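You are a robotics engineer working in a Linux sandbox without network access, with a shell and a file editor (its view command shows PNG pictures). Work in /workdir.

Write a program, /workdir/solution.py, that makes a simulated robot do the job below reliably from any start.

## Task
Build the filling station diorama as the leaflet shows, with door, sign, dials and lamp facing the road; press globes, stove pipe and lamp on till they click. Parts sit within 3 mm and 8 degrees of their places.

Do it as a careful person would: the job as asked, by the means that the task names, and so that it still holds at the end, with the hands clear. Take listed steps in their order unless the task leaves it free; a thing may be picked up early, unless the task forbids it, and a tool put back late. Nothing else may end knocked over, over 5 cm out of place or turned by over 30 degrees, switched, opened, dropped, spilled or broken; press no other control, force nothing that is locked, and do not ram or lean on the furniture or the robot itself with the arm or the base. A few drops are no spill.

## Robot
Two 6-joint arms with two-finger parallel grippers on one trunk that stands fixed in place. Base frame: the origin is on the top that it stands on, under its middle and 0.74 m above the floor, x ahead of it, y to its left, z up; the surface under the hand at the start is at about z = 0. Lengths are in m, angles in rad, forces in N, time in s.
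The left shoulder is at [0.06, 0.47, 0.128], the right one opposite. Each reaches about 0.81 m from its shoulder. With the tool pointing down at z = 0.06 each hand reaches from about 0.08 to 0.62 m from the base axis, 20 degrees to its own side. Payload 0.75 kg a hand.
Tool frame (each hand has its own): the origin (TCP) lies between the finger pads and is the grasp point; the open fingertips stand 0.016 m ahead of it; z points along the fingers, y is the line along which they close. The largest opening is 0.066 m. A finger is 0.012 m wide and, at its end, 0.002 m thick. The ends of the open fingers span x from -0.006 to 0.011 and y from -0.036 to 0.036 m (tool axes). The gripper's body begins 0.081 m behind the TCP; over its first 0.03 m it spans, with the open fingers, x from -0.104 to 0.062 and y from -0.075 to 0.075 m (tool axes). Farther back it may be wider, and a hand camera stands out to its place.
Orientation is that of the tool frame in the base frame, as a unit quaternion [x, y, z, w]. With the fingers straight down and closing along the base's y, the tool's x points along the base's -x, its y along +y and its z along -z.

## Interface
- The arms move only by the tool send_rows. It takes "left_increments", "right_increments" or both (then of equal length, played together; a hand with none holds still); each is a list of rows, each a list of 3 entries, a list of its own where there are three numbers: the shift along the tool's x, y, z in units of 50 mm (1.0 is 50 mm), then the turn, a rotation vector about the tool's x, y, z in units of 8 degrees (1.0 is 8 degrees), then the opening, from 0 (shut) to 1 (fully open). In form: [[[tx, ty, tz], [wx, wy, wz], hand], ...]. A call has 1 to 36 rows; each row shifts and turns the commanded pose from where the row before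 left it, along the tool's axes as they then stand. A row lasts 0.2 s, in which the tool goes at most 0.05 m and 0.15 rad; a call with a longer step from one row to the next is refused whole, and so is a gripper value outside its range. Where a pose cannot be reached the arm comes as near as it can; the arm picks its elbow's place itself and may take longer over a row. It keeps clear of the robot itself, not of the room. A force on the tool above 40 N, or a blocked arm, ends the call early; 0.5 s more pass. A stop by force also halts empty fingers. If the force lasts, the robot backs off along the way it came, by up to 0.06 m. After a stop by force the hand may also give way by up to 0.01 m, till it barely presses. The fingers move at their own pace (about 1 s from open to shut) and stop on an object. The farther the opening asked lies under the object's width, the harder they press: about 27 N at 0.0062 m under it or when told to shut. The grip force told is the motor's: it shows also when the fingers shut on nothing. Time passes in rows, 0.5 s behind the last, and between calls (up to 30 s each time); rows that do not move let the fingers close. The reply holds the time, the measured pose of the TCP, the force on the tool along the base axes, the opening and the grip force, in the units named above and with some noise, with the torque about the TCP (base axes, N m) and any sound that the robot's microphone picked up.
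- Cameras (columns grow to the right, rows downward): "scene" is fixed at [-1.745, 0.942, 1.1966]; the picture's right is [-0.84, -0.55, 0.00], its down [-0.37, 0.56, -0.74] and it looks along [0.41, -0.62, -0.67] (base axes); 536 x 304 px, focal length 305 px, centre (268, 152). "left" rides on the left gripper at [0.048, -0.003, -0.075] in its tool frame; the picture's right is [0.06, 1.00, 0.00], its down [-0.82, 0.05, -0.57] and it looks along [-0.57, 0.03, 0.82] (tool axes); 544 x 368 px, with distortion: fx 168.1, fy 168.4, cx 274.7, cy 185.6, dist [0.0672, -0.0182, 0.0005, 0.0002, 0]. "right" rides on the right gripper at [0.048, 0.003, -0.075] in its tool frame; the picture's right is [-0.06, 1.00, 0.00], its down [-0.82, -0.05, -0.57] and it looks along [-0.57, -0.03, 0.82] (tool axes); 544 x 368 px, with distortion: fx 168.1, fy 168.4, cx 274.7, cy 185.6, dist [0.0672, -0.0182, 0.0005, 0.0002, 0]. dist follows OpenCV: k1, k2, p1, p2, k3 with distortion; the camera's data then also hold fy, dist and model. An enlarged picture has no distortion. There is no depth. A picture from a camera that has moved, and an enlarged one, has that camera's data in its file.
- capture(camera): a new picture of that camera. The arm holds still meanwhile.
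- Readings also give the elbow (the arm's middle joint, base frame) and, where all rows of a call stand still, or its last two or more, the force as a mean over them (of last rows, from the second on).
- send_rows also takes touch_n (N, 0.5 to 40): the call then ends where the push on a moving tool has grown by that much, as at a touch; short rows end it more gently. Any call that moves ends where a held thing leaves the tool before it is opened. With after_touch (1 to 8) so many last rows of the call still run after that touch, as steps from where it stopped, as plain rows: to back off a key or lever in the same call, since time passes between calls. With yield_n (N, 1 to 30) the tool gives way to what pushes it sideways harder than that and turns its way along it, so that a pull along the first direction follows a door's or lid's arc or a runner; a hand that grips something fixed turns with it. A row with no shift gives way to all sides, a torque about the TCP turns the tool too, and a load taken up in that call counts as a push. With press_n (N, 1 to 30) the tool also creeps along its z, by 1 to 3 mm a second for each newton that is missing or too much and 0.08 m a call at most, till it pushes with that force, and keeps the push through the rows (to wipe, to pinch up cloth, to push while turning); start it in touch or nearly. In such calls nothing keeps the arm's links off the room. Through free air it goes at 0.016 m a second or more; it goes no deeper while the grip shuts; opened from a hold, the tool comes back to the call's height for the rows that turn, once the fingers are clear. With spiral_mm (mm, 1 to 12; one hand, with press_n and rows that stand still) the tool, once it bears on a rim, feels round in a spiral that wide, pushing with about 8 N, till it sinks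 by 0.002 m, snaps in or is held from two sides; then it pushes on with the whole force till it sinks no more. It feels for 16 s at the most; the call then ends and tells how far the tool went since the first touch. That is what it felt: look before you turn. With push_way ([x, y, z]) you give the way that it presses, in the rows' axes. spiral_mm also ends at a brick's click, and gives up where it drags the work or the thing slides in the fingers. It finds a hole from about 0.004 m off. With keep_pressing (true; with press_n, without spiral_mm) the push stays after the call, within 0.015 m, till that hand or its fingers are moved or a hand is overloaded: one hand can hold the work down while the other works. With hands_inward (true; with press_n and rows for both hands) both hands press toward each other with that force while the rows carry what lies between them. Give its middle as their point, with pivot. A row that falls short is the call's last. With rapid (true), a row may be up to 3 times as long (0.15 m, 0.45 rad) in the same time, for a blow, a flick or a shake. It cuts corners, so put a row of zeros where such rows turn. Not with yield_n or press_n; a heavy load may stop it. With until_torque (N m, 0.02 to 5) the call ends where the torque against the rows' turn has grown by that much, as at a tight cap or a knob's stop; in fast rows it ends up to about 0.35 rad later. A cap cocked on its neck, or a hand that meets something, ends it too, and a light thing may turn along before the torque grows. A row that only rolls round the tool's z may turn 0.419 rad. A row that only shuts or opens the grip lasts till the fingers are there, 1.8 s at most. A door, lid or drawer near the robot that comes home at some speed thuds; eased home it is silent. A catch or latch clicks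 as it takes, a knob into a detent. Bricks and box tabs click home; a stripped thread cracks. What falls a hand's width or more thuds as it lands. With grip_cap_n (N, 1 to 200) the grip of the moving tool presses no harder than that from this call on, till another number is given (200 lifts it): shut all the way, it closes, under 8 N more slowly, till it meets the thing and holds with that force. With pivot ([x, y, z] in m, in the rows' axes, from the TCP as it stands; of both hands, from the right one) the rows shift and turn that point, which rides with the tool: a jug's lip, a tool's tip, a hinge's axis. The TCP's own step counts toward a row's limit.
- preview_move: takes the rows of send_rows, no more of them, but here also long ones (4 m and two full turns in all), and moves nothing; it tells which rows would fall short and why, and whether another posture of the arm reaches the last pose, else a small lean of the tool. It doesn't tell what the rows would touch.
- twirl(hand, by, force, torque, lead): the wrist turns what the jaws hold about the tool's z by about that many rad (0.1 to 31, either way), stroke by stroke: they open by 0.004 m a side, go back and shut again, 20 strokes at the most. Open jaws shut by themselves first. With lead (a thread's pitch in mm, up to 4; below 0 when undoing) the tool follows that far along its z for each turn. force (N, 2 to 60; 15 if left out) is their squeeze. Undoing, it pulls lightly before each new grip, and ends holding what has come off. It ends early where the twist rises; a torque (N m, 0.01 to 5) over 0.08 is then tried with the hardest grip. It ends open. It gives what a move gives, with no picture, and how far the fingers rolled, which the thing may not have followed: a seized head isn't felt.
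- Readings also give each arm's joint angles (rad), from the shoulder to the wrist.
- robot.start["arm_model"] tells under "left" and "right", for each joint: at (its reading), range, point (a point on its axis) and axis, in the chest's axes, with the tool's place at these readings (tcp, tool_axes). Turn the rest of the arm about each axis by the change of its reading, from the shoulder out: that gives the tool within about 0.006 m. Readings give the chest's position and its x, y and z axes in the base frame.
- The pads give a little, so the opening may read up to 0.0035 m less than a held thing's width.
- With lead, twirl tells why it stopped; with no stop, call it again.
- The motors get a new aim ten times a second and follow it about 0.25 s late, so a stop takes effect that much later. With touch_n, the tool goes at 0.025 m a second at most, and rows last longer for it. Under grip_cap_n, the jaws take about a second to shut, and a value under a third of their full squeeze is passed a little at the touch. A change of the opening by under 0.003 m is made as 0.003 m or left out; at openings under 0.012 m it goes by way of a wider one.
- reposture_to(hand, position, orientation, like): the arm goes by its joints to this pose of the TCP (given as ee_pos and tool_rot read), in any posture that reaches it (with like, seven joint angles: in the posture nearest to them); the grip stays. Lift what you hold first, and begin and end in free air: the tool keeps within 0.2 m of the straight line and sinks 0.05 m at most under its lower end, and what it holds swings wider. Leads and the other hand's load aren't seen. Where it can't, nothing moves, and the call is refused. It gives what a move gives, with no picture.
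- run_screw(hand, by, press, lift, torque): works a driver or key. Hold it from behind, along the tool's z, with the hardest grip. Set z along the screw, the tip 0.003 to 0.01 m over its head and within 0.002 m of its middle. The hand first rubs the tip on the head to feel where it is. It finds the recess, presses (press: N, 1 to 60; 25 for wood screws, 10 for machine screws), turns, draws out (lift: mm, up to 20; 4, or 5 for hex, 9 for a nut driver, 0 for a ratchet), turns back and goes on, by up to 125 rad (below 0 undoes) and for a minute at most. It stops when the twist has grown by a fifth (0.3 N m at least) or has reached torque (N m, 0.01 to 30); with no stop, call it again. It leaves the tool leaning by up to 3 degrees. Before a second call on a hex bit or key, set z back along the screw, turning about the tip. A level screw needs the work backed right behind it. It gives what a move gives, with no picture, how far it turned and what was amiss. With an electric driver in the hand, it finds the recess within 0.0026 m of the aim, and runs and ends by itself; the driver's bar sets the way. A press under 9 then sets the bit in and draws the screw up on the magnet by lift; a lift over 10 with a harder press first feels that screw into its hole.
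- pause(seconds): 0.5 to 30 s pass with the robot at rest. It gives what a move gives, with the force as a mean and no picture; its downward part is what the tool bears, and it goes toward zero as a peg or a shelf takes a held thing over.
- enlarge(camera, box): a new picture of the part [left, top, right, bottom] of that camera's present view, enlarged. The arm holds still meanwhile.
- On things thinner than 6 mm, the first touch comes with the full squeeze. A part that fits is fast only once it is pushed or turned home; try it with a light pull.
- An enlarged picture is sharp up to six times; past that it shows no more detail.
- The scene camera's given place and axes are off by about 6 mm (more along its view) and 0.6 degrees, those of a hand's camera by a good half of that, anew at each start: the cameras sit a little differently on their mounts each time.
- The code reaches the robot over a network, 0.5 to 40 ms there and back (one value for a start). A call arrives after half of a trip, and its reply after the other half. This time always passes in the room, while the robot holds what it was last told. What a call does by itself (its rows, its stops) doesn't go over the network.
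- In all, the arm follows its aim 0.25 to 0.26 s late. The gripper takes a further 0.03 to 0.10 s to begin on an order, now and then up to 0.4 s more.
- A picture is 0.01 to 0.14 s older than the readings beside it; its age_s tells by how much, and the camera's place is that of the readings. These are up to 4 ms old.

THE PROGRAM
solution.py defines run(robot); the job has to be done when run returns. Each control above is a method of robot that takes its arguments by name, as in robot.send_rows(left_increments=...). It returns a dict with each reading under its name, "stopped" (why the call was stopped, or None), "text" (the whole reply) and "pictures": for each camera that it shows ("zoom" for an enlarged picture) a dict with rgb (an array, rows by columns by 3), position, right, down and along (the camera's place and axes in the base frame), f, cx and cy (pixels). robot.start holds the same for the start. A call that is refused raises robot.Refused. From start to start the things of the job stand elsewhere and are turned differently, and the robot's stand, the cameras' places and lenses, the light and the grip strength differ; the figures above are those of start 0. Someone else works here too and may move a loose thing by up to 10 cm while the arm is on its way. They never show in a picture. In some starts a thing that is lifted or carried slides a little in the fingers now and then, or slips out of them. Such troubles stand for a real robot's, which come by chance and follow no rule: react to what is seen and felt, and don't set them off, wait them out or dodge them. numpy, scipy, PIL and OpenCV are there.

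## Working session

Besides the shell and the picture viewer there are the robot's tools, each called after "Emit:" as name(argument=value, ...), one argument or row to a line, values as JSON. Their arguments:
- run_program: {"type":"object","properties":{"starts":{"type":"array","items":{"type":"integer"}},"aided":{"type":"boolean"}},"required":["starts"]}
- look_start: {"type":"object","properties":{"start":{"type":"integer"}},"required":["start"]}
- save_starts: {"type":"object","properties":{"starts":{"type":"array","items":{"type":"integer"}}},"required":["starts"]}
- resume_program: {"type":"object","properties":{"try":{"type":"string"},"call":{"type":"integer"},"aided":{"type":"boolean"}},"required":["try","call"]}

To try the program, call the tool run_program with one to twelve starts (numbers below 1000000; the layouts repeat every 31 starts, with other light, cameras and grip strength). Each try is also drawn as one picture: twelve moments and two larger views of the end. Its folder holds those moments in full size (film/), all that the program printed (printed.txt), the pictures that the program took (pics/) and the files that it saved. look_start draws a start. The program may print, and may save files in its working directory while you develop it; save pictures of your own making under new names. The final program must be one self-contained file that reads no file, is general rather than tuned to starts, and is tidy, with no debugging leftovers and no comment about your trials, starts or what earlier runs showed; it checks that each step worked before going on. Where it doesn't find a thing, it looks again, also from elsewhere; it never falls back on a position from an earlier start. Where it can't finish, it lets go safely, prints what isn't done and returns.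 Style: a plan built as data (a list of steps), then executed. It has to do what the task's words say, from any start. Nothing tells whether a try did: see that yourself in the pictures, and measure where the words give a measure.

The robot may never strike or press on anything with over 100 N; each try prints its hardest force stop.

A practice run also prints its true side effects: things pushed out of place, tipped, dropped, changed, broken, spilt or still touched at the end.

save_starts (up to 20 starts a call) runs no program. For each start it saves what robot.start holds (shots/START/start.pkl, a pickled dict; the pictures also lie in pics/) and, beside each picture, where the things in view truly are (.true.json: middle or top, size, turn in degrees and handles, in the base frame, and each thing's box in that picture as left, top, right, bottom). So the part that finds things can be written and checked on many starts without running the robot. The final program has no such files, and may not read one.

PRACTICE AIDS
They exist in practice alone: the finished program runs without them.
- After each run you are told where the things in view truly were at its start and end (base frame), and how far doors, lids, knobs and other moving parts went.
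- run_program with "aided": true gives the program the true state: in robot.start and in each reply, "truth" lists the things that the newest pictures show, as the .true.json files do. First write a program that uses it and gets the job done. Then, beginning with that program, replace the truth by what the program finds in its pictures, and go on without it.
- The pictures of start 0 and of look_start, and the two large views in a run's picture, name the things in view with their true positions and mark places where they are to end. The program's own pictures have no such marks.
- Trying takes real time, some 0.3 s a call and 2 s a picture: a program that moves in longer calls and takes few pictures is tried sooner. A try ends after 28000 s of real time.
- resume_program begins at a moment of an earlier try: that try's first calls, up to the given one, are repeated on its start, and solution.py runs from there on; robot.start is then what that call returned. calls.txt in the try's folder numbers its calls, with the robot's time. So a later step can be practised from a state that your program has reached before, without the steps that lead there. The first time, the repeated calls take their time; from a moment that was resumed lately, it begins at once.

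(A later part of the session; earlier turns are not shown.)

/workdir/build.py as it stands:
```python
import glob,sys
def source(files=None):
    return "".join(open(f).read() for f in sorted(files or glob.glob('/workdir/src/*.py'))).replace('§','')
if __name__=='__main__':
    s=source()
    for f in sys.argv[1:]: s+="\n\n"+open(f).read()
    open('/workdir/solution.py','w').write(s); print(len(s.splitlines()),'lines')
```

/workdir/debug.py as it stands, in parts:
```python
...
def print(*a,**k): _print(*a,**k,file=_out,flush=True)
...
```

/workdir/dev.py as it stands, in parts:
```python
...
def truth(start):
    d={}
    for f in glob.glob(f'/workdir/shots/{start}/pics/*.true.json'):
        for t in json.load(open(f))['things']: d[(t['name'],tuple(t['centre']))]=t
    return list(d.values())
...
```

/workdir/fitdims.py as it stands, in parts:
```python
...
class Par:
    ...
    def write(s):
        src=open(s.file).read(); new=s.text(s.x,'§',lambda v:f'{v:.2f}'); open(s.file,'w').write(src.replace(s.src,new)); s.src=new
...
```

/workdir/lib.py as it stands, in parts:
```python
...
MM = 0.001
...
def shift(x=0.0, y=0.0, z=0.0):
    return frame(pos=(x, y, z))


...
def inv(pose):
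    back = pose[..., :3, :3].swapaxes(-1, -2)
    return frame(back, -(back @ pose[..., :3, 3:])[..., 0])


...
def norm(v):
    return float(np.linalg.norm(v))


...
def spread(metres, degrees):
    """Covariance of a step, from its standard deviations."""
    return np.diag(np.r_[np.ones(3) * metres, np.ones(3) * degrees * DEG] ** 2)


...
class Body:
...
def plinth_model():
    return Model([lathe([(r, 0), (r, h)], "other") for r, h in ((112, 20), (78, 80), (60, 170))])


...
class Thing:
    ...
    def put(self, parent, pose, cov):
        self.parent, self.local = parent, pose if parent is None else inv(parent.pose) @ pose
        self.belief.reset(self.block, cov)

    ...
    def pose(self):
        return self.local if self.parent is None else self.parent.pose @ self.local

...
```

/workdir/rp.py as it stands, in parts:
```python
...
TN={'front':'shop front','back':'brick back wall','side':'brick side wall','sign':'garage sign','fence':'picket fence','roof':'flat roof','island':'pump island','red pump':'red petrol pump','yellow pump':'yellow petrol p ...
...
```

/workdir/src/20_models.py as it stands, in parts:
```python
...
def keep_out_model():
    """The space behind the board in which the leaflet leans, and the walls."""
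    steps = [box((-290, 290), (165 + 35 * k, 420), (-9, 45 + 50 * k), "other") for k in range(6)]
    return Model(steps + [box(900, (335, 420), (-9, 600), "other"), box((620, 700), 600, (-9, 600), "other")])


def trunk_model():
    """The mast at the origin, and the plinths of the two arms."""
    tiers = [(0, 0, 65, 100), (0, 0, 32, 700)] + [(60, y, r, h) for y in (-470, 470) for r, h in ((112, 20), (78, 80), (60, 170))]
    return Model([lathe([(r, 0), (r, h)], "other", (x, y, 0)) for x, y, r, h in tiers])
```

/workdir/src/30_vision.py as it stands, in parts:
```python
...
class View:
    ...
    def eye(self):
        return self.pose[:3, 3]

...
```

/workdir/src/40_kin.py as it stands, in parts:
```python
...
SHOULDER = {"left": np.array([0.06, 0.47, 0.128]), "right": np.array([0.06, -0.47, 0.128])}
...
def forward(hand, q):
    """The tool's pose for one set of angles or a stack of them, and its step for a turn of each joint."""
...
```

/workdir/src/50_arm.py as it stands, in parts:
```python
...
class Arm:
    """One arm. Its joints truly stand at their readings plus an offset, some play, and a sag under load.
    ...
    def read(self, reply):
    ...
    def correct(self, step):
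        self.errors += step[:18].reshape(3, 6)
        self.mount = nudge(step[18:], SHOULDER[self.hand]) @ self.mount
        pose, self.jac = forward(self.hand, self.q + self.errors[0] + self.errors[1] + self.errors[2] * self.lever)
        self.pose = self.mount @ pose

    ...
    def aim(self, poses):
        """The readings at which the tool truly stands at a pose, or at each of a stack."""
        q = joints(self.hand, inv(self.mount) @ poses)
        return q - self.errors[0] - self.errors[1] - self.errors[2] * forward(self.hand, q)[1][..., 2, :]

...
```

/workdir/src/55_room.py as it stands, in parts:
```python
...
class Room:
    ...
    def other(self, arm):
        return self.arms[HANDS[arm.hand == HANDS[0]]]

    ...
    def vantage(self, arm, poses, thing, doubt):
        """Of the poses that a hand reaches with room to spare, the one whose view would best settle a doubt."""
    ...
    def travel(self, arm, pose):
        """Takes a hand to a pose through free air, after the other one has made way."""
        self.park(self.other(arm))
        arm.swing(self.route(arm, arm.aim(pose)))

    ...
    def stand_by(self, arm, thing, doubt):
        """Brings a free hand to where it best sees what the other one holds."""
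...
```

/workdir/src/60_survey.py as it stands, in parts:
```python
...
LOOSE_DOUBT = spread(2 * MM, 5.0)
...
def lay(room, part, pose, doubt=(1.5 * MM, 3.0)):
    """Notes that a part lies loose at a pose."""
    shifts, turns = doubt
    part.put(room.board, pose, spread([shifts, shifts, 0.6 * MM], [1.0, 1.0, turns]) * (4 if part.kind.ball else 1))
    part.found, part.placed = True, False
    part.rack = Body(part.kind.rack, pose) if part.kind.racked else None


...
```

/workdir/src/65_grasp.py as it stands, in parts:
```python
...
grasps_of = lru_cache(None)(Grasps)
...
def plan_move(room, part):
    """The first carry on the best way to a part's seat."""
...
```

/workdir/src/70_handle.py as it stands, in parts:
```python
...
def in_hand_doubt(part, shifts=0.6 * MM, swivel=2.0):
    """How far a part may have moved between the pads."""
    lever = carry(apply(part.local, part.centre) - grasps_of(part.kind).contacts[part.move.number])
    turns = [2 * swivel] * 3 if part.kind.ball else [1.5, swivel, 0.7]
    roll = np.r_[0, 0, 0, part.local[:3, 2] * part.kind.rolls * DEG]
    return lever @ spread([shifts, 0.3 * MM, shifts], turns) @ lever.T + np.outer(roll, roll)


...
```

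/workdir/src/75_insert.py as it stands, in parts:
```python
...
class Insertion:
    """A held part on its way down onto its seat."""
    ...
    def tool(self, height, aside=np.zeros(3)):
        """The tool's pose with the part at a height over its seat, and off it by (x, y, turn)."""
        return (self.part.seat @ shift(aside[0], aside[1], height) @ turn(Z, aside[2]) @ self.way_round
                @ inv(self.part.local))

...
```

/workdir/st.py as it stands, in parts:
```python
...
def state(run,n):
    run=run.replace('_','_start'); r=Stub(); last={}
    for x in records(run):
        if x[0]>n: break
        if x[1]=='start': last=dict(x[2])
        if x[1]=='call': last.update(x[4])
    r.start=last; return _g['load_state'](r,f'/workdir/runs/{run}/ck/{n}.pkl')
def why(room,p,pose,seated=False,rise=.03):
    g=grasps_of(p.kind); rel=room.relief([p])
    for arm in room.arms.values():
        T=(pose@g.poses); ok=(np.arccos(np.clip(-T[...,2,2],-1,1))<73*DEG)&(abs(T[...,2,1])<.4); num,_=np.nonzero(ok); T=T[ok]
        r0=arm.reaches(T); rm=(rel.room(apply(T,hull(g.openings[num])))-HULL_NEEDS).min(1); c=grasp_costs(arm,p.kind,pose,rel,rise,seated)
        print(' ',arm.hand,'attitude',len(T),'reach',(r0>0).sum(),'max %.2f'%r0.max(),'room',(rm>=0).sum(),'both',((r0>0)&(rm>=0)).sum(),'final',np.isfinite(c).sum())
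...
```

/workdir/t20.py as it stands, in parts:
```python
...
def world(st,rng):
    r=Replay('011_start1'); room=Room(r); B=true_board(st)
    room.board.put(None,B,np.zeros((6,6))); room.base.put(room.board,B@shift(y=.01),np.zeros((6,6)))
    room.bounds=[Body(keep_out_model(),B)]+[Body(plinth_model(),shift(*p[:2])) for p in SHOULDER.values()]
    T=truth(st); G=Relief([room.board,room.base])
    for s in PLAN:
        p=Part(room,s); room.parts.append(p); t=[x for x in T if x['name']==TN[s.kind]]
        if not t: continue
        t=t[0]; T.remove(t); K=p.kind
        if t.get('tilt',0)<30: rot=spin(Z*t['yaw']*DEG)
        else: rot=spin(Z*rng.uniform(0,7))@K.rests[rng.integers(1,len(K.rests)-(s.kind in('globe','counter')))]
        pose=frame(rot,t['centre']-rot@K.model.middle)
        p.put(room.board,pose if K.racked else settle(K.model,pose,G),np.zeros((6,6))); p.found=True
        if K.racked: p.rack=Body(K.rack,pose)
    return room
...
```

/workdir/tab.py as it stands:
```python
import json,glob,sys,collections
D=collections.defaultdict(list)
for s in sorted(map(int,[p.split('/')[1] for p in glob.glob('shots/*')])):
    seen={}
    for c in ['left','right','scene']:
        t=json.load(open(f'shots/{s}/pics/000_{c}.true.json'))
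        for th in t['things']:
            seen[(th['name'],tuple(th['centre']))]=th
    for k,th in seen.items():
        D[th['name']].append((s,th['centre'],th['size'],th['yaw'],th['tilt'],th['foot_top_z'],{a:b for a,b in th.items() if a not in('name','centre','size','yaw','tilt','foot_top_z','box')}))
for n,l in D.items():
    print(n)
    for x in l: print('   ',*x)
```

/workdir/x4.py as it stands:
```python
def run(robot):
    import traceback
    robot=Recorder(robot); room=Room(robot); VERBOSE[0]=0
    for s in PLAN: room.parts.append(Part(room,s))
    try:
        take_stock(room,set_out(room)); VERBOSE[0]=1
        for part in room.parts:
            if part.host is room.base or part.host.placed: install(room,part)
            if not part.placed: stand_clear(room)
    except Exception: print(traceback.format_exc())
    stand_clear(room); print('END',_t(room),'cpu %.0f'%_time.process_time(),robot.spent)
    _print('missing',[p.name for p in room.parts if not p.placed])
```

```bash
cd /workdir && cat src/35_detect.py; cat lg.py sm.sh rp.py rv2.py
```

```text
# ---------------------------------------------------------------- the lie of the land

class Relief:
    """The height of the given bodies over each square millimetre of the table."""
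    CORNER, SHAPE = np.array([-0.15, -0.8]), (1600, 900)
    MARGINS = np.array([0, 1, 2, 3, 5, 7, 9, 12, 16])

    def __init__(self, bodies):
        self.height = np.zeros(self.SHAPE, np.float32)
        tops = [(apply(b.pose, s.points), s.fillet) for b in bodies for s in b.model.firm]
        for points, fillet in sorted(tops, key=lambda top: top[0][:, 2].max() + top[1]):
            corners = (points[:, None, :2] + fillet * np.array([[1, 0], [0, 1], [-1, 0], [0, -1]])).reshape(-1, 2)
            hull = cv2.convexHull(np.int32((corners - self.CORNER) / MM * 16))
            cv2.fillConvexPoly(self.height, hull, float(points[:, 2].max() + fillet), shift=4)

    def cells(self, points):
        x, y = (np.clip(((points[..., k] - self.CORNER[k]) / MM + 0.5).astype(int), 0, self.SHAPE[1 - k] - 1)
                for k in (0, 1))
        return y, x

    def under(self, points):
        return self.height[self.cells(points)]

    @cached_property
    def swollen(self):
        """The relief grown sideways by each of the margins, and upward by half as much."""
        grown, layers = self.height, []
        for margin in range(self.MARGINS[-1] + 1):
            if margin in self.MARGINS:
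                layers.append(grown + np.float32(margin * MM / 2))
            grown = cv2.dilate(grown, cv2.getStructuringElement((cv2.MORPH_CROSS, cv2.MORPH_RECT)[margin % 2], (3, 3)))
        return np.stack(layers, -1)

    def room(self, points):
        """The margin that each point keeps from the relief; below zero if it lies inside."""
        clear = np.sum(points[..., 2:] > self.swollen[self.cells(points)], -1)
        return np.r_[-1, self.MARGINS][clear] * MM


@lru_cache(None)
def skin(model, count=200):
    """Points spread evenly over a model's surface, with their normals and paints, and its area."""
    rng = np.random.default_rng(0)
    body, hits, shadow = Body(model, np.eye(4)), [], []
    for way in unit(np.array([w for w in product((-1.0, 0.0, 1.0), repeat=3) if any(w)])):
        across = np.linalg.svd(way[None])[2][1:]
        eye = model.middle + 2.0 * way
        rays = unit(rng.uniform(-1, 1, (1500, 2)) @ across * model.radius - 2.0 * way)
        dist, paint, normal, owner = cast([body], eye, rays)
        hits.append(np.c_[eye + dist[:, None] * rays, normal, paint][owner == 0])
        shadow.append(np.mean(owner == 0) * 4 * model.radius ** 2)
    hits = rng.permutation(np.concatenate(hits))[:12 * count]
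    chosen, far = [0], np.full(len(hits), np.inf)
    while len(chosen) < count:
        far = np.minimum(far, np.sum((hits[:, :3] - hits[chosen[-1], :3]) ** 2, 1))
        chosen.append(int(far.argmax()))
    hits = hits[chosen]
    return hits[:, :3], hits[:, 3:6], hits[:, 6].astype(int), 4 * np.mean(shadow)


def settle(model, pose, ground):
    """The pose in which a part comes to rest on the ground, tipping from the given one."""
    points = np.concatenate([model.points, skin(model)[0]])
    pad = np.r_[model.pad, np.zeros(len(points) - len(model.pad))]
    centre = skin(model)[0].mean(0)
    for span in (4, 4, 4, 4, 1.5, 0.5):
        tilts = np.array([(a, b, 0) for a, b in product(np.linspace(-span, span, 5) * DEG, repeat=2)])
        rots = Rotation.from_rotvec(tilts).as_matrix() @ pose[:3, :3]
        middle = apply(pose, centre)
        world = (points - centre) @ rots.transpose(0, 2, 1) + middle
        lift = (ground.under(world) + pad - world[..., 2]).max(1)
        best = np.argmin(lift + 0.3 * MM * np.linalg.norm(tilts, axis=1))
        pose = frame(rots[best], middle + lift[best] * Z - rots[best] @ centre)
    return pose


# ---------------------------------------------------------------- finding loose parts

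class Clues:
    """What a view says for and against something standing in front of the known bodies."""
    STEP = 2

    def __init__(self, view, known):
        self.view = view
        u, v = np.meshgrid(*(np.arange(0, n, self.STEP, dtype=float) for n in view.size))
        self.pixels = np.stack([u, v], -1)
        coarse = self.pixels[::2, ::2]
        dist, paint, _, _ = cast(known + view.hand, view.eye, view.rays(coarse.reshape(-1, 2) + 1))
        dist, paint = (np.kron(x.reshape(coarse.shape[:2]), np.ones((2, 2), int))[:len(u), :u.shape[1]]
                       for x in (dist, paint))
        self.dist = cv2.erode(dist, np.ones((3, 3)))
        self.plain = cv2.morphologyEx(np.float32(paint), cv2.MORPH_GRADIENT, np.ones((3, 3))) == 0
        self.tones = tone(view.colours(self.pixels))
        fits = [likeness(self.tones, np.roll(paint, by, axis)) for by, axis in product((-1, 1), (0, 1))]
        self.usual = np.maximum(np.max(fits, 0), np.where(self.plain, 0.25, 0.5))
        self.maps = {}

    def look_up(self, points):
        pixels, _ = self.view.project(points)
        u, v = (np.clip((pixels[..., k] / self.STEP + 0.5).astype(int), 0, self.dist.shape[1 - k] - 1) for k in (0, 1))
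        open_to_view = np.linalg.norm(points - self.view.eye, axis=-1) < self.dist[v, u] + 8 * MM
        return v, u, self.view.inside(pixels) & open_to_view

    def worth(self, points):
        """How much the view counts for things at these points, by how large they show."""
        return np.minimum(self.view.f * MM / np.linalg.norm(points - self.view.eye, axis=-1), 1.2) ** 2

    def evidence(self, model):
        """For each of a model's paints, how much better than the known bodies it explains each pixel."""
        if model not in self.maps:
            self.maps[model] = np.stack([likeness(self.tones, k) - self.usual for k in np.unique(skin(model)[2])], -1)
        return self.maps[model]

    def colour(self, model, poses, count=200):
        """For each pose the share of the part's picture that is better explained by it, less the rest."""
        points, normals, paints, _ = skin(model)
        points, normals, which = points[:count], normals[:count], np.unique(paints, return_inverse=True)[1][:count]
        world = apply(poses, points)
        facing = np.maximum(np.sum((normals @ poses[:, :3, :3].swapaxes(1, 2)) * unit(self.view.eye - world), -1), 0)
        v, u, seen = self.look_up(world)
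        return 4 * np.mean(facing * seen * self.evidence(model)[v, u, which], 1)

    @cached_property
    def slope(self):
        light = cv2.GaussianBlur(tone(self.view.soft)[..., 0], (0, 0), 0.8)
        return np.stack(np.gradient(light)[::-1], -1)

    @cached_property
    def busy(self):
        """How much edge there is round each pixel that the known bodies don't account for."""
        steep = np.sum(self.slope[::self.STEP, ::self.STEP] ** 2, -1)
        return cv2.GaussianBlur(self.plain * steep / (steep + 0.015 ** 2), (0, 0), self.view.f / 70)

    def ring(self, centres, radius):
        """How clearly the outline of a ball shows at each of the centres."""
        sight = unit(centres - self.view.eye)
        first = unit(np.cross(sight, self.view.pose[:3, 0]))
        angle = np.arange(16)[:, None] * np.pi / 8
        points = centres[:, None] + radius * (np.cos(angle) * first[:, None] + np.sin(angle) * np.cross(sight, first)[:, None])
        pixels, _ = self.view.project(points)
        outward = unit(pixels - pixels.mean(1, keepdims=True))
        u, v = (np.clip((pixels[..., k] + 0.5).astype(int), 0, self.view.size[k] - 1) for k in (0, 1))
        radial = np.sum(self.slope[v, u] * outward, -1) ** 2
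        total = np.sum(self.slope[v, u] ** 2, -1)
        value = (1.6 * radial - 0.8 * total) / (total + 0.012 ** 2) - 0.1
        return np.mean(value * self.look_up(points)[2], 1)


def by_colour(model, poses, clues, count=200):
    middles = apply(poses, model.middle)
    values = np.zeros(len(poses))
    for c in clues:
        shows = c.view.inside(c.view.project(middles)[0], -15)
        values[shows] += c.worth(middles[shows]) * c.colour(model, poses[shows], count)
    return values


def lowest(kind):
    """How far a part's middle lies above the ground in each way that it may rest."""
    return -np.array([((kind.model.points - kind.model.middle) @ r[2] - kind.model.pad).min() for r in kind.rests])


def resting(kind, rests, places, ground):
    """Poses of a part lying in the numbered ways with its middle over places (x, y, turn)."""
    rots = Rotation.from_euler("z", places[:, 2:]).as_matrix() @ kind.rests[rests]
    spots = (skin(kind.model)[0][:12] - kind.model.middle) @ rots[:, :2].swapaxes(1, 2) + places[:, None, :2]
    return frame(rots, np.c_[places[:, :2], ground.under(spots).mean(1) + lowest(kind)[rests]] - rots @ kind.model.middle)


def peaks(values, places, apart, count):
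    """The numbers of the best few places that lie apart from one another."""
    values, chosen = values.copy(), []
    while len(chosen) < count and values.max(initial=-np.inf) > -np.inf:
        chosen.append(int(values.argmax()))
        values[np.linalg.norm(places - places[chosen[-1]], axis=1) < apart] = -np.inf
    return chosen


def attitudes(kind, poses):
    """Numbers that are alike for poses in which a part looks alike."""
    across = poses[:, :3, 0]
    by_turns = [0 * across, across, np.c_[across ** 2, 1.4 * across * np.roll(across, 1, axis=1)]]
    return np.c_[poses[:, :3, 2], by_turns[kind.turns]]


def lattice(area, step):
    x, y = np.meshgrid(*(np.arange(low, high, step) for low, high in zip(*area)))
    return np.c_[x.ravel(), y.ravel()]


def guess_balls(kind, clues, area, ground, vacant, count):
    """Likely poses of a globe: where a ball's outline shows, with its neck any way round."""
    def centres(places):
        return np.c_[places, ground.under(places) + BALL_RADIUS]

    coarse = centres(lattice(area, 4.5 * MM))
    coarse = coarse[np.all([vacant(coarse + 5 * MM * way) for way in (X, Y, -X, -Y)], 0)]
    busy = 0
    for c in clues:
        v, u, seen = c.look_up(coarse)
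        busy = np.maximum(busy, c.busy[v, u] * seen * np.minimum(2 * c.worth(coarse), 1))
    places = (coarse[np.argsort(-busy)[:1500], None, :2] + lattice([[-1.5, -1.5], [2, 2]], 1.5) * MM).reshape(-1, 2)
    balls = centres(places)
    values = sum(c.worth(balls) * c.ring(balls, BALL_RADIUS) for c in clues)
    good = np.argsort(-values)[:600]
    values = values[good] + 0.5 * by_colour(kind.model, frame(pos=balls[good] - BALL_HEIGHT * Z), clues, 60)
    rots = [kind.rests[0], kind.rests[2]] + [spin(Z * a) @ kind.rests[1] for a in np.arange(10) * np.pi / 5]
    return [[frame(rot, balls[good[k]] - rot @ (BALL_HEIGHT * Z)) for rot in rots]
            for k in peaks(values, places[good], 15 * MM, count)]


def proposals(kind, clues, area, ground, rng, count=6000):
    """Ways and places to lie in that put some point of a part behind a pixel of its colour."""
    points, _, paints, _ = skin(kind.model)
    which = np.unique(paints, return_inverse=True)[1]
    pool = []
    for c in clues:
        strength = cv2.erode(c.evidence(kind.model), np.ones((2, 2))).reshape(*c.dist.shape, -1) * np.bincount(which) / len(which)
        v, u, paint = np.nonzero(strength > 0.02)
        rays = c.view.rays(c.pixels[v, u])
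        spots = c.view.eye + rays * ((c.view.eye[2] - 0.025) / np.maximum(-rays[:, 2], 1e-3))[:, None]
        near = np.all((spots[:, :2] > area[0] - 0.06) & (spots[:, :2] < area[1] + 0.06), 1)
        near &= c.dist[v, u] > 0.8 * np.linalg.norm(spots - c.view.eye, axis=1)
        pool.append(np.c_[np.tile(c.view.eye, (len(u), 1)), rays, paint, strength[v, u, paint]][near])
    pool = np.concatenate(pool)
    if not len(pool):
        return np.zeros(0, int), np.zeros((0, 3))
    pool = pool[rng.choice(len(pool), count, p=pool[:, 7] / pool[:, 7].sum())]
    eyes, rays, paint = pool[:, :3], pool[:, 3:6], pool[:, 6].astype(int)
    first = np.searchsorted(np.sort(which), paint)
    anchors = points[np.argsort(which)[first + rng.integers(np.bincount(which)[paint])]] - kind.model.middle
    rests, turns = rng.integers(len(kind.rests), size=count), rng.uniform(-np.pi, np.pi, (count, 1))
    anchors = (Rotation.from_euler("z", turns).as_matrix() @ kind.rests[rests] @ anchors[..., None])[..., 0]
    floor = 0.0
    for _ in range(2):
        height = floor + lowest(kind)[rests] + anchors[:, 2]
        middles = eyes + rays * ((height - eyes[:, 2]) / rays[:, 2])[:, None] - anchors
        floor = ground.under(middles)
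    inside = np.all((middles[:, :2] > area[0]) & (middles[:, :2] < area[1]), 1)
    return rests[inside], np.c_[middles[:, :2], turns][inside]


def guess(kind, clues, known, area, ground, count):
    """Likely poses of a part by its colours, in groups that share a place."""
    taken = Relief(known)

    def vacant(points):
        return taken.under(points) < ground.under(points) + 2 * MM

    if kind.ball:
        return guess_balls(kind, clues, area, ground, vacant, count)
    rng, model, groups = np.random.default_rng(0), kind.model, []
    all_rests, all_places = proposals(kind, clues, area, ground, rng)
    all_rests, all_places = all_rests[vacant(all_places)], all_places[vacant(all_places)]
    if not len(all_rests):
        return groups
    all_values = by_colour(model, resting(kind, all_rests, all_places, ground), clues, 40)
    for k in peaks(all_values, all_places[:, :2], model.radius, count):
        near = np.linalg.norm(all_places[:, :2] - all_places[k, :2], axis=1) < model.radius
        rests, places, values = all_rests[near], all_places[near], all_values[near]
        poses = resting(kind, rests, places, ground)
        for jitter, points in ((1.2, 50), (0.8, 70), (0.45, 100), (0.25, 200)):
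            keep = peaks(values, attitudes(kind, poses), 0.6, 12)
            rests, places = np.repeat(rests[keep], 300 // len(keep)), np.repeat(places[keep], 300 // len(keep), 0)
            noise = rng.normal(size=places.shape) * jitter * [4 * MM, 4 * MM, 6 * MM / model.radius]
            noise[::300 // len(keep)] = 0
            places = places + noise
            poses = resting(kind, rests, places, ground)
            values = by_colour(model, poses, clues, points)
        keep = peaks(values, attitudes(kind, poses), 0.6, 6)
        groups.append([poses[j] for j in keep if values[j] >= values[keep[0]] - 0.35 * abs(values[keep[0]])])
    return groups


@dataclass
class Find:
    pose: np.ndarray
    edges: float
    colour: float
    shape: float = 0.0

    @property
    def merit(self):
        return self.edges + min(0.5 * self.colour, self.edges)


def examine(kind, pose, clues, known, ground):
    """Fits a part that rests on the ground to one view, beginning at the given pose."""
    model = kind.model
    for shifts, turns in ((3 * MM, 8.0), (1.5 * MM, 3.0)):
        body = Body(model, settle(model, pose, ground))
        found = fit([clues.view], [body], known, body.middle, spread([shifts, shifts, 0.8 * MM], [2, 2, turns]), spacing=5.0)
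        pose = found.move @ body.pose
        if found.support < 0.15:
            break
    points = apply(pose, skin(model)[0])
    shown = clues.worth(points[0]) * clues.look_up(points)[2].mean()
    colour = by_colour(model, pose[None], [clues])[0] / max(shown, 0.3)
    return Find(pose, found.support * min(1.0, found.count / 25), colour, found.shape)


def best_clues(model, pose, clues, count):
    points = apply(pose, skin(model)[0])
    worth = np.array([c.worth(points[0]) * c.look_up(points)[2].mean() ** 2 for c in clues])
    return [clues[k] for k in np.argsort(-worth)[:count] if worth[k] > 0.3 * worth.max()]


def search(kind, clues, known, ground, area, count):
    """The best fit at each of the few most likely places in an area, best first."""
    finds = []
    for poses in guess(kind, clues, known, area, ground, count):
        near = best_clues(kind.model, poses[0], clues, 3)
        if near:
            firsts = sorted((examine(kind, pose, near[0], known, ground) for pose in poses), key=lambda f: -f.merit)
            rows = [[first] + [examine(kind, first.pose, c, known, ground) for c in near[1:]] for first in firsts[:3]]
            finds.append(max((Find(row[0].pose, *np.mean([(f.edges, f.colour) for f in row], 0)) for row in rows),
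                             key=lambda f: f.merit))
    free = [f for f in finds if np.mean(clearance(known, apply(f.pose, skin(kind.model)[0])) < -2.5 * MM) < 0.08]
    return sorted(free, key=lambda f: -f.merit)


# ---------------------------------------------------------------- telling look-alike sides apart

def by_mark(kind, pose, view):
    """How much the end of a part that a view shows, with its ring or without, speaks for that pose."""
    sight = apply(inv(pose), view.eye) - kind.model.middle
    if abs(unit(sight)[2]) < 0.5 or view.f * MM / norm(sight) < 2:
        return 0.0
    face, angle = pose @ shift(z=kind.model.high[2] * (sight[2] > 0)), np.arange(36) * np.pi / 18
    circle = np.c_[np.cos(angle), np.sin(angle), 0 * angle]
    centres = np.insert(lattice([[-1, -1], [1.1, 1.1]], 0.2) * MM, 2, 0, axis=1)

    def ridge(size):
        rings = (size + np.array([-0.5, 0, 0.5]) * MM)[:, None, None] * circle
        light = np.log(view.colours(view.project(apply(face, centres[:, None, None] + rings))[0]).sum(-1) + 20)
        bend = light[:, 0] - 2 * light[:, 1] + light[:, 2]
        return np.abs(bend.reshape(len(centres), 12, 3).mean(2)).mean(1).max()

    contrast = ridge(kind.mark) / (ridge(1.5 * kind.mark) + 0.005)
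    return -np.sign(sight[2]) * np.interp(contrast, [1.1, 1.4, 2.0], [-0.5, 0, 2.0])


def by_print(kind, pose, view, screens):
    """How much the face of a part that a view shows, printed or plain, speaks for that pose."""
    sight = apply(inv(pose), view.eye) - kind.model.middle
    x, z = np.meshgrid(*(np.arange(low, high, 0.5) * MM for low, high in kind.printed))
    points = apply(pose, np.c_[x.ravel(), np.full(x.size, np.sign(sight[1]) * kind.model.high[1]), z.ravel()])
    pixels, reach = view.project(points)[0], np.linalg.norm(points - view.eye, axis=1)
    free = view.inside(pixels) & (cast(screens + view.hand, view.eye, unit(points - view.eye))[0] > reach - 2 * MM)
    free = cv2.erode(np.uint8(free).reshape(x.shape), np.ones((13, 13))) > 0
    squareness = abs(unit(sight)[1])
    if free.mean() < 0.4 or squareness < 0.17:
        return 0.0
    tones = tone(view.colours(pixels)).reshape(*x.shape, 3)
    pattern = np.linalg.norm(cv2.GaussianBlur(tones, (0, 0), 1.5) - cv2.GaussianBlur(tones, (0, 0), 6), axis=2)
    weight = free.mean() * np.interp(view.f * MM / norm(sight) * np.sqrt(squareness), [0.45, 0.95], [0, 1])
    return -np.sign(sight[1]) * weight * np.clip(np.log(np.median(pattern[free]) / 0.027 + 0.01), -1, 1.2)


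def by_sides(kind, pose, view, screens):
    """How much a view speaks for a part's pose and against the reversed one."""
    return by_mark(kind, pose, view) if kind.mark else by_print(kind, pose, view, screens) if kind.printed else 0.0
"lg.py run_start from to [v]  -> dbg lines between call numbers"
import sys,re
run=sys.argv[1].replace('_','_start'); a,b=int(sys.argv[2]),int(sys.argv[3]); v=len(sys.argv)>4; n=0
for l in open(f'/workdir/runs/{run}/dbg.txt'):
    m=re.match(r'\s*[A-Za-z_]+ (\d+)',l)
    if m: n=int(m[1])
    if a<=n<=b and (v or not re.match(r'    (obs|mv)|  search',l)) and (not v or sys.argv[4]=='v' or re.search(sys.argv[4],l)):
        print(re.sub(r'\[ +','[',re.sub(r'  +',' ',l.strip())).replace('-0. ','0 ').replace('. ',' ').replace('.]',']')[:170])
for d in runs/$1_start*; do echo "== $d"; grep -E '^(STEP|Setback|FAILED|The |Trace|[A-Za-z]*Error|   STOP|END)' $d/dbg.txt | sed -E 's/Setback: the //; s/cpu [0-9]* //; s/^   STOPPED ([0-9]+).*: the (.{0,42}).*/STOP\1 \2/; s/ t[0-9]+ / /' | grep -v 'arm was stopped' | cut -c1-60 | tr '\n' '|' | sed 's/|STEP/\n/g' | grep '|'; echo; done
"replay helpers"
from rv import *
class Replay:
    class Refused(Exception): pass
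    def __init__(s,run):
        R=list(records(run)); s.start=R[0][2]; s.calls=[r for r in R if r[1]=='call']; s.n=0
    def __getattr__(s,name):
        if name.startswith('__'): raise AttributeError(name)
        def call(**kw):
            while s.calls[s.n][2]!=name: s.n+=1
            s.n+=1; return s.calls[s.n-1][4]
        return call
TN={'front':'shop front','back':'brick back wall','side':'brick side wall','sign':'garage sign','fence':'picket fence','roof':'flat roof','island':'pump island','red pump':'red petrol pump','yellow pump':'yellow petrol pump','drum':'oil drum','pipe':'stove pipe','lamp':'street lamp','globe':'pump globe','counter':'shop counter'}
def true_board(st):
    b=[t for t in truth(st%31) if t['name']=='brick back wall'][0]['centre']
    return shift(b[0]-.112,b[1]-.32,.009)@turn(Z,-np.pi/2)
def scanned(run):
    r=Replay(run); room=Room(r); V=dict(start=set_out(room),wide=[],zoom=[],park=[])
    for c in r.calls:
        if c[2]=='send_rows': room.call('send_rows')
        else:
            arm=room.arms[c[3]['camera']]; v=room.view(arm,list(c[4]['pictures'].values())[0]); room.orient(v); v.n=c[0]
            V['park' if c[0]>27 else 'wide' if c[2]=='capture' else 'zoom'].append(v)
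    room.robot=None
    return room,V
RUNS=['010_start0']+[f'011_start{k}' for k in (1,2,4,9,14,21,25,30)]
if __name__=='__main__':
    for run in RUNS:
        room,V=scanned(run); pickle.dump((room,V),open(f'v/{run}.pkl','wb'))
        print(run,(gap(room.base.pose,room.board.pose@shift(y=.01),room.base.middle)[[0,1,5]]*[1000,1000,57.3]).round(1))
"rv2.py cols scale draw(0/1) run:calls run:calls ...   -> v/a.png"
from rv import *
ims=[];lab=[]
def model_of(name):
    if name=='board': return board_model()
    if name=='base': return base_model()
    return next((KINDS[s.kind].model for s in PLAN if s.name==name),None)
for a in sys.argv[4:]:
    run,calls=a.split(':'); run=run.replace('_','_start') if 'start' not in run else run
    for v in views(run,set(eval('['+calls+']'))).values():
        B=[Body(model_of(k),p) for k,p in v.things.items() if model_of(k)] if sys.argv[3]=='1' else []
        ims.append(draw(v,B,[TABLE],float(sys.argv[2]),6)); lab.append(f'{run[-8:]} {v.n} {v.side}')
sheet(ims,lab,'v/a.png',int(sys.argv[1]),1)
```

```bash
cd /workdir && python - <<'E'
import re
s=open('t20.py').read()
s=s.replace("[Body(keep_out_model(),B)]+[Body(plinth_model(),shift(*p[:2])) for p in SHOULDER.values()]","[Body(keep_out_model(),B),Body(trunk_model(),np.eye(4))]")
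open('t20.py','w').write(s)
E
python build.py debug.py x4.py; cat dev.py | head -30; (timeout 560 python t20.py "range(0,16)" > /tmp/a.txt 2>&1 & timeout 560 python t20.py "range(16,31)" > /tmp/b.txt 2>&1; wait); cat /tmp/a.txt /tmp/b.txt
```

```text
2572 lines
import re,sys,types,pickle,time,json,glob,os
import numpy as np,cv2
np.set_printoptions(precision=4,suppress=True,linewidth=200)
import build
open('/workdir/lib.py','w').write(build.source())
import lib
from lib import *
from show import sheet
def load(run): return pickle.load(open(f'/workdir/runs/{run}/log.pkl','rb'))
def draw(view,bodies,others=(),scale=2,spacing=3,col=(0,255,0),im=None,flip=True):
    if im is None: im=cv2.resize(view.rgb[...,::-1],None,fx=scale,fy=scale,interpolation=cv2.INTER_CUBIC)
    for b in bodies:
        l=outline(view,b,[o for o in list(bodies)+list(others) if o is not b],spacing)
        if not len(l.points): continue
        p,_=view.project(apply(b.pose,l.points))
        for u,v in (p+.5)*scale-.5: cv2.circle(im,(int(round(u*16)),int(round(v*16))),10,col,-1,cv2.LINE_AA,4)
    return np.ascontiguousarray(im[::-1,::-1]) if flip else im
def ortho(view,pose,xr,yr,res=4,grid=10):
    "picture of the plane z=0 of pose; x right, y up; mm"
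    xs=np.arange(xr[0],xr[1],1/res); ys=np.arange(yr[1],yr[0],-1/res)
    P=np.stack([*np.meshgrid(xs,ys),np.zeros((len(ys),len(xs)))],-1)*MM
    p,d=view.project(apply(pose,P))
    im=cv2.remap(view.rgb[...,::-1].copy(),p.astype(np.float32),None,cv2.INTER_CUBIC)
    im=np.clip(im*view.gain[::-1],0,255).astype(np.uint8)
    o=im.copy()
    for x in range(int(np.ceil(xr[0]/grid))*grid,xr[1],grid):
        u=int(round((x-xr[0])*res)); cv2.line(o,(u,0),(u,o.shape[0]),(0,255,255),1); cv2.putText(im,str(x),(u+1,o.shape[0]-3),0,0.35,(255,255,255),1)
    for y in range(int(np.ceil(yr[0]/grid))*grid,yr[1],grid):
        v=int(round((yr[1]-y)*res)); cv2.line(o,(0,v),(o.shape[1],v),(0,255,255),1); cv2.putText(im,str(y),(1,v-2),0,0.35,(255,255,255),1)
    return cv2.addWeighted(im,.8,o,.2,0)
16 count l17.2 l4.1|yello r23.4 l8.9|lamp r15.0
17 stove r28.8 r9.2|red p l24.5 l7.5
18 right l12.5|lamp r24.7 r3.4
19 count l17.0 l4.1|lamp r25.5 r9.9
20 count l20.7 l4.5|lamp r23.2 r3.5|yello l13.6
21 
22 red p r19.3 r3.7
23 count l18.2 r4.3|right l13.9|stove r25.4 r8.6
24 count l17.6 l4.0|lamp r23.2 r3.5
25 stove r14.3|yello r21.4 r3.3
26 count l17.3 l4.0|lamp r25.8 r9.8
27 lamp r31.0 r3.6
28 lamp r21.2 r3.6
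29 count FAIL|yello r20.9 r3.6|lamp r24.9 r3.6
30 
```

```bash
cd /workdir && cat /tmp/a.txt | tail -5; (timeout 500 python -u t20.py "range(0,16)" > /tmp/a.txt 2>&1 & timeout 500 python -u t20.py "[29]" v > /tmp/b.txt 2>&1; wait); cat /tmp/a.txt /tmp/b.txt; python tab.py 2>/dev/null | grep -iE '^ ?29' | head
```

```text
0 red p r24.0 r8.5|lamp r25.6 r9.8
1 oil d r11.6|red p r20.2 r3.7|lamp r21.0 r3.6
2 count l29.2 l5.9
3 
4 stove r11.1|red p r19.9 r3.7
5 count l24.0 l6.6|right l12.5|lamp r29.9 r9.7
6 count l20.2 l4.3|stove FAIL|yello r19.1 r3.6|red p l12.1
7 count l34.0 l20.4 l4.5|lamp r21.0 r3.6
8 count l20.2 l4.3|lamp r27.3 r9.9
9 
10 lamp r23.5 r3.6
11 count l20.4 l4.4
12 count l20.5 l4.6|yello l12.2
counter               FAIL 29.6s
left side wall        l3.8 [tilt  6 az   90 cam lo > tilt  6 az  180 cam lo up1] 0.8s
right side wall       l5.2 [tilt 24 az   90 cam lo > tilt 24 az    0 cam lo up1] 0.3s
back wall             l4.4 [tilt 12 az   90 cam up > tilt 12 az  -90 cam up up1] 1.0s
shop front            l3.9 [tilt  0 az    0 cam lo > tilt  0 az    0 cam lo up1] 0.8s
roof                  r7.1 [tilt 30 az   92 cam up > tilt 30 az   90 cam up up1] 0.5s
stove pipe            r9.4 [tilt 22 az  111 cam lo > tilt 66 az   90 cam up up1] 1.6s
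sign                  l4.8 [tilt  0 az    0 cam lo > tilt  0 az    0 cam lo up1] 0.5s
oil drum              r4.3 [tilt 12 az  168 cam lo > tilt 12 az   90 cam lo up1] 2.2s
fence                 r6.9 [tilt 30 az   90 cam up > tilt 30 az   90 cam up up1] 0.7s
pump island           r5.8 [tilt  0 az    0 cam lo > tilt  0 az    0 cam lo up1] 0.4s
red pump              r3.7 [tilt  6 az  168 cam up > tilt  6 az  -90 cam up up1] 0.8s
yellow pump           r20.9 [tilt 42 az  -67 cam lo > tilt 48 az  150 cam up up1] r3.6 [tilt  6 az -120 cam up > tilt  6 az  -90 cam up up1] 10.3s
lamp                  r24.9 [tilt 33 az  -71 cam up > tilt 60 az  135 cam lo up1] r3.6 [tilt  0 az   16 cam up > tilt  0 az    0 cam lo up1] 19.9s
red pump's globe      r8.7 [tilt 12 az  141 cam up > tilt 66 az   15 cam lo up1] 1.2s
yellow pump's globe   r7.4 [tilt 30 az   99 cam up > tilt 48 az   -0 cam lo up1] 0.9s
```

```bash
cd /workdir && cat > t45.py <<'E'
from t20 import *
from st import why
for st,name in ((29,'counter'),(6,'stove pipe')):
    for t in truth(st):
        if t['name'] in (TN.get(name.split()[-1]),): print(st,t)
    for seed in (st,1,2,3):
        room=world(st,np.random.default_rng(seed))
        for p in room.parts:
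            if p.name==name: break
            p.put(p.host,p.seat,np.zeros((6,6))); p.placed=p.found=True
        print(st,seed,(p.middle*1e3).round(),p.pose[:3,2].round(2),p.pose[:3,0].round(2)); why(room,p,p.pose)
    print([(q.name,(q.middle*1e3).round()) for q in room.parts if q.found and norm(q.middle-p.middle)<.1])
E
timeout 300 python -u t45.py
```

```text
29 {'name': 'shop counter', 'centre': [0.438, 0.314, 0.024], 'size': [0.046, 0.02, 0.03], 'yaw': -73.0, 'tilt': 0, 'foot_top_z': [0.009, 0.039], 'box': [358, 162, 387, 175]}
29 29 [438. 314.  24.] [0. 0. 1.] [ 0.29 -0.96  0.  ]
  left attitude 1500 reach 1403 max 0.81 room 0 both 0 final 0
  right attitude 1500 reach 0 max -0.25 room 0 both 0 final 0
29 1 [438. 314.  24.] [0. 0. 1.] [ 0.29 -0.96  0.  ]
  left attitude 1500 reach 1403 max 0.81 room 0 both 0 final 0
  right attitude 1500 reach 0 max -0.25 room 0 both 0 final 0
29 2 [438. 314.  24.] [0. 0. 1.] [ 0.29 -0.96  0.  ]
  left attitude 1500 reach 1403 max 0.81 room 0 both 0 final 0
  right attitude 1500 reach 0 max -0.25 room 0 both 0 final 0
29 3 [438. 314.  24.] [0. 0. 1.] [ 0.29 -0.96  0.  ]
  left attitude 1500 reach 1403 max 0.81 room 0 both 0 final 0
  right attitude 1500 reach 0 max -0.25 room 0 both 0 final 0
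[('counter', array([438., 314.,  24.])), ('left side wall', array([405., 336.,  47.])), ('back wall', array([477., 311.,  47.]))]
6 {'name': 'stove pipe', 'centre': [0.55, -0.316, 0.008], 'size': [0.017, 0.017, 0.037], 'yaw': 49.0, 'tilt': 87, 'foot_top_z': [-0.003, 0.019]}
6 6 [ 550. -316.    8.] [-0.58  0.81  0.03] [-0.81 -0.59  0.  ]
  left attitude 1818 reach 0 max -0.25 room 2 both 0 final 0
  right attitude 1818 reach 1486 max 0.62 room 2 both 2 final 0
6 1 [ 550. -316.    8.] [-0.43  0.9   0.03] [-0.9  -0.43 -0.01]
  left attitude 1818 reach 0 max -0.25 room 34 both 0 final 0
  right attitude 1818 reach 1720 max 0.61 room 34 both 34 final 34
6 2 [ 550. -316.    8.] [0.97 0.26 0.03] [-0.26  0.97 -0.01]
  left attitude 1818 reach 0 max -0.25 room 0 both 0 final 0
  right attitude 1818 reach 806 max 0.62 room 0 both 0 final 0
6 3 [ 550. -316.    8.] [ 0.56 -0.83  0.03] [0.83 0.56 0.  ]
  left attitude 1818 reach 0 max -0.25 room 2 both 0 final 0
  right attitude 1818 reach 1647 max 0.62 room 2 both 2 final 0
[('stove pipe', array([ 550., -316.,    8.]))]
```

```bash
cd /workdir && ls runs/016_start0/ck runs/016_start9/ck | tr '\n' ' '; cat > t46.py <<'E'
"offline: stand_by + route for each part's line-up"
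from st import *
room=state(sys.argv[1],int(sys.argv[2]))
def teleport(arm,q): arm.q=q; arm.lever=forward(arm.hand,q)[1][2]; arm.correct(np.zeros(24))
lib.Arm.swing=lambda arm,stops: teleport(arm,stops[-1])
lib.Arm.grip=lambda arm,w: None
for p in room.parts:
    if p.placed or not p.found: continue
    out=p.name.ljust(20)
    try:
      for k in range(3):
        t=time.time(); m=p.move=plan_move(room,p); arm=m.arm; g=grasps_of(p.kind); arm.asked=arm.opening=g.openings[m.number]; tool=p.pose@m.grasp
        beside = [shift(z=up) @ tool @ shift(x, y, -0.06) for up, x, y in product((0.01, 0.04, 0.08), (0, -0.04), (0.045, -0.045))]
        t=time.time(); room.travel(arm,room.vantage(arm,beside,p,LOOSE_DOUBT)); arm.parked=False
        room.travel(arm,tool@shift(z=-.05)); teleport(arm,arm.aim(tool)); rise=p.rise; p.put(arm,p.pose,in_hand_doubt(p) if 0 else spread(MM,2)); arm.held=p; arm.opening=g.widths[m.number]; arm.asked=0
        teleport(arm,arm.aim(shift(z=rise)@tool))
        if m.final: break
        room.travel(arm,shift(z=.025)@m.goal@inv(p.local)); teleport(arm,arm.aim(m.goal@inv(p.local))); arm.held=None; lay(room,p,m.goal); teleport(arm,arm.aim(arm.pose@shift(z=-.04))); out+=' station'
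      job=Insertion(room,p); room.travel(arm,job.tool(job.depth+.025)); o=room.other(arm); t=time.time()
      room.stand_by(o,p,spread(MM,3)); w=o.pose[:3,3]-p.middle; o.parked=False
      out+=' %s az %.0f out %.0f up %.0f %.1fs'%(o.hand,np.degrees(np.arctan2(w[1],w[0])),norm(w[:2])*1e3,w[2]*1e3,time.time()-t)
      teleport(arm,arm.aim(job.tool(0)@shift(z=-.04)))
    except Setback as e: out+=' SETBACK '+str(e)
    for a in room.arms.values(): a.held=None
    p.put(p.host,p.seat,np.zeros((6,6))); p.placed=True; print(out)
E
f=$(ls runs/016_start0/ck | sort -n | head -1); g=$(ls runs/016_start30/ck | sort -n | head -1); (timeout 400 python -u t46.py 016_0 ${f%.pkl} > /tmp/a.txt 2>&1 & timeout 400 python -u t46.py 016_30 ${g%.pkl} > /tmp/b.txt 2>&1; wait); echo; cat /tmp/a.txt /tmp/b.txt
```

```text
runs/016_start0/ck: 115.pkl 167.pkl 199.pkl 233.pkl 278.pkl 316.pkl 37.pkl 410.pkl 469.pkl 498.pkl 537.pkl 571.pkl 630.pkl 663.pkl 700.pkl 737.pkl  runs/016_start9/ck: 107.pkl 1113.pkl 141.pkl 210.pkl 367.pkl 39.pkl 768.pkl 77.pkl 911.pkl 947.pkl 
counter              right az -150 out 130 up 50 0.4s
left side wall       right az -130 out 170 up 100 0.2s
right side wall      right az -105 out 170 up 100 0.2s
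back wall            right az -130 out 130 up 50 0.2s
shop front           right az -130 out 130 up 50 0.2s
roof                 left az 105 out 130 up 100 0.3s
stove pipe           left az 75 out 130 up 50 0.1s
sign                 right az -105 out 443 up 42 0.1s
oil drum             left az 170 out 130 up 50 0.5s
fence                left az 105 out 170 up 100 0.2s
pump island          left az 75 out 170 up 100 0.2s
red pump             station left az 105 out 170 up 50 0.2s
yellow pump          left az 150 out 170 up 100 0.2s
lamp                 left az 150 out 130 up 50 0.2s
red pump's globe     right az -150 out 170 up 150 0.2s
yellow pump's globe  left az 150 out 130 up 50 0.2s
counter              right az -170 out 130 up 50 0.4s
left side wall       right az -130 out 170 up 100 0.2s
right side wall      right az -130 out 170 up 100 0.2s
back wall            right az -130 out 130 up 50 0.1s
shop front           right az -130 out 130 up 50 0.2s
roof                 left az 130 out 130 up 50 0.2s
stove pipe           left az 170 out 130 up 50 0.2s
sign                 right az -105 out 170 up 50 0.1s
oil drum             left az 150 out 230 up 100 0.2s
fence                left az 170 out 170 up 50 0.4s
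pump island          left az 75 out 170 up 100 0.1s
red pump             left az 130 out 170 up 50 0.2s
yellow pump          left az 130 out 170 up 50 0.3s
lamp                 left az 150 out 130 up 50 0.2s
red pump's globe     left az 75 out 170 up 50 0.1s
yellow pump's globe  right az -170 out 130 up 50 0.2s
```

Emit:
look_start(
  start=29,
)

```text
time: 0.0
left_ee_pos: [0.3313, 0.1208, 0.2624]
left_tool_rot: [0.002, 1.0, 0.007, -0.005]
left_wrist_force: [-1.1, 0.3, 0.2]
left_torque: [-0.02, -0.01, 0.03]
left_finger_gap: 0.0659
left_grasp_force: 0.0
left_joint angles: [0.911, 0.332, 0.0, 1.004, 0.0, 1.822, 0.904]
left_elbow: [0.1539, 0.3483, 0.3921]
right_ee_pos: [0.3119, -0.166, 0.2942]
right_tool_rot: [-0.003, 1.0, -0.005, -0.004]
right_wrist_force: [-0.5, -0.2, -0.1]
right_torque: [-0.02, 0.03, 0.01]
right_finger_gap: 0.0659
right_grasp_force: 0.1
right_joint angles: [0.88, 0.166, 0.0, 1.138, 0.0, 1.854, 0.873]
right_elbow: [0.1289, -0.3871, 0.4138]
chest position: [-0.0001, -0.0002, 0.128]
chest axes: [[1.0, 0.0004, 0.0], [-0.0004, 1.0, 0.0], [0.0, 0.0, 1.0]]
pictures: runs/017_start29/pics/000_scene.png, runs/017_start29/pics/000_right.png, runs/017_start29/pics/000_left.png
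```

```bash
cd /workdir && cat > t47.py <<'E'
from rp import *
for st in (29,):
    for t in truth(st): 
        if t['centre'][1]>.2: print(t['name'],t['centre'],t['yaw'],t['tilt'] if 'tilt' in t else '')
im=cv2.imread('shots/29/pics/000_scene.png') if os.path.exists('shots/29/pics/000_scene.png') else None
print(os.listdir('shots/29/pics'))
E
python t47.py; python - <<'E'
import cv2,glob,numpy as np
f=glob.glob('/workdir/shots/29/pics/*left.png')[0]
im=cv2.imread(f)[::-1,::-1]
cv2.imwrite('/workdir/v/a.png',cv2.resize(im[130:330,40:300],None,fx=3,fy=3,interpolation=cv2.INTER_CUBIC))
E
```

```text
shop counter [0.438, 0.314, 0.024] -73.0 0
brick back wall [0.477, 0.311, 0.047] -90.0 0
brick side wall [0.405, 0.336, 0.047] -90.0 0
brick side wall [0.333, 0.336, 0.047] -90.0 0
shop front [0.345, 0.216, 0.047] 0.0 0
garage sign [0.477, 0.201, 0.024] -90.0 0
['000_scene.png', '000_left.json', '000_left.png', '000_scene.json', '000_scene.true.json', '000_right.true.json', '000_right.png', '000_left.true.json', '000_right.json']
```

View /workdir/v/a.png

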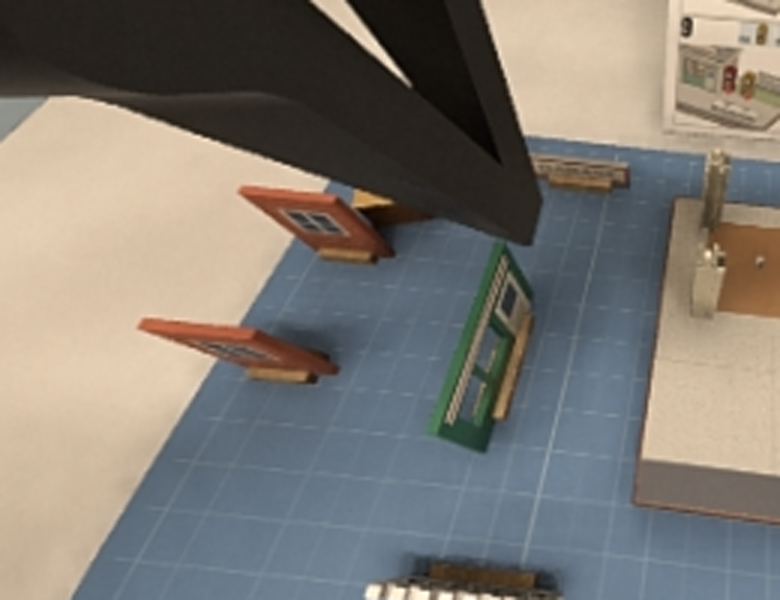

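```bash
cd /workdir && cp -r src src_ctx7 && python build.py debug.py x4.py
```

```text
2572 lines
```

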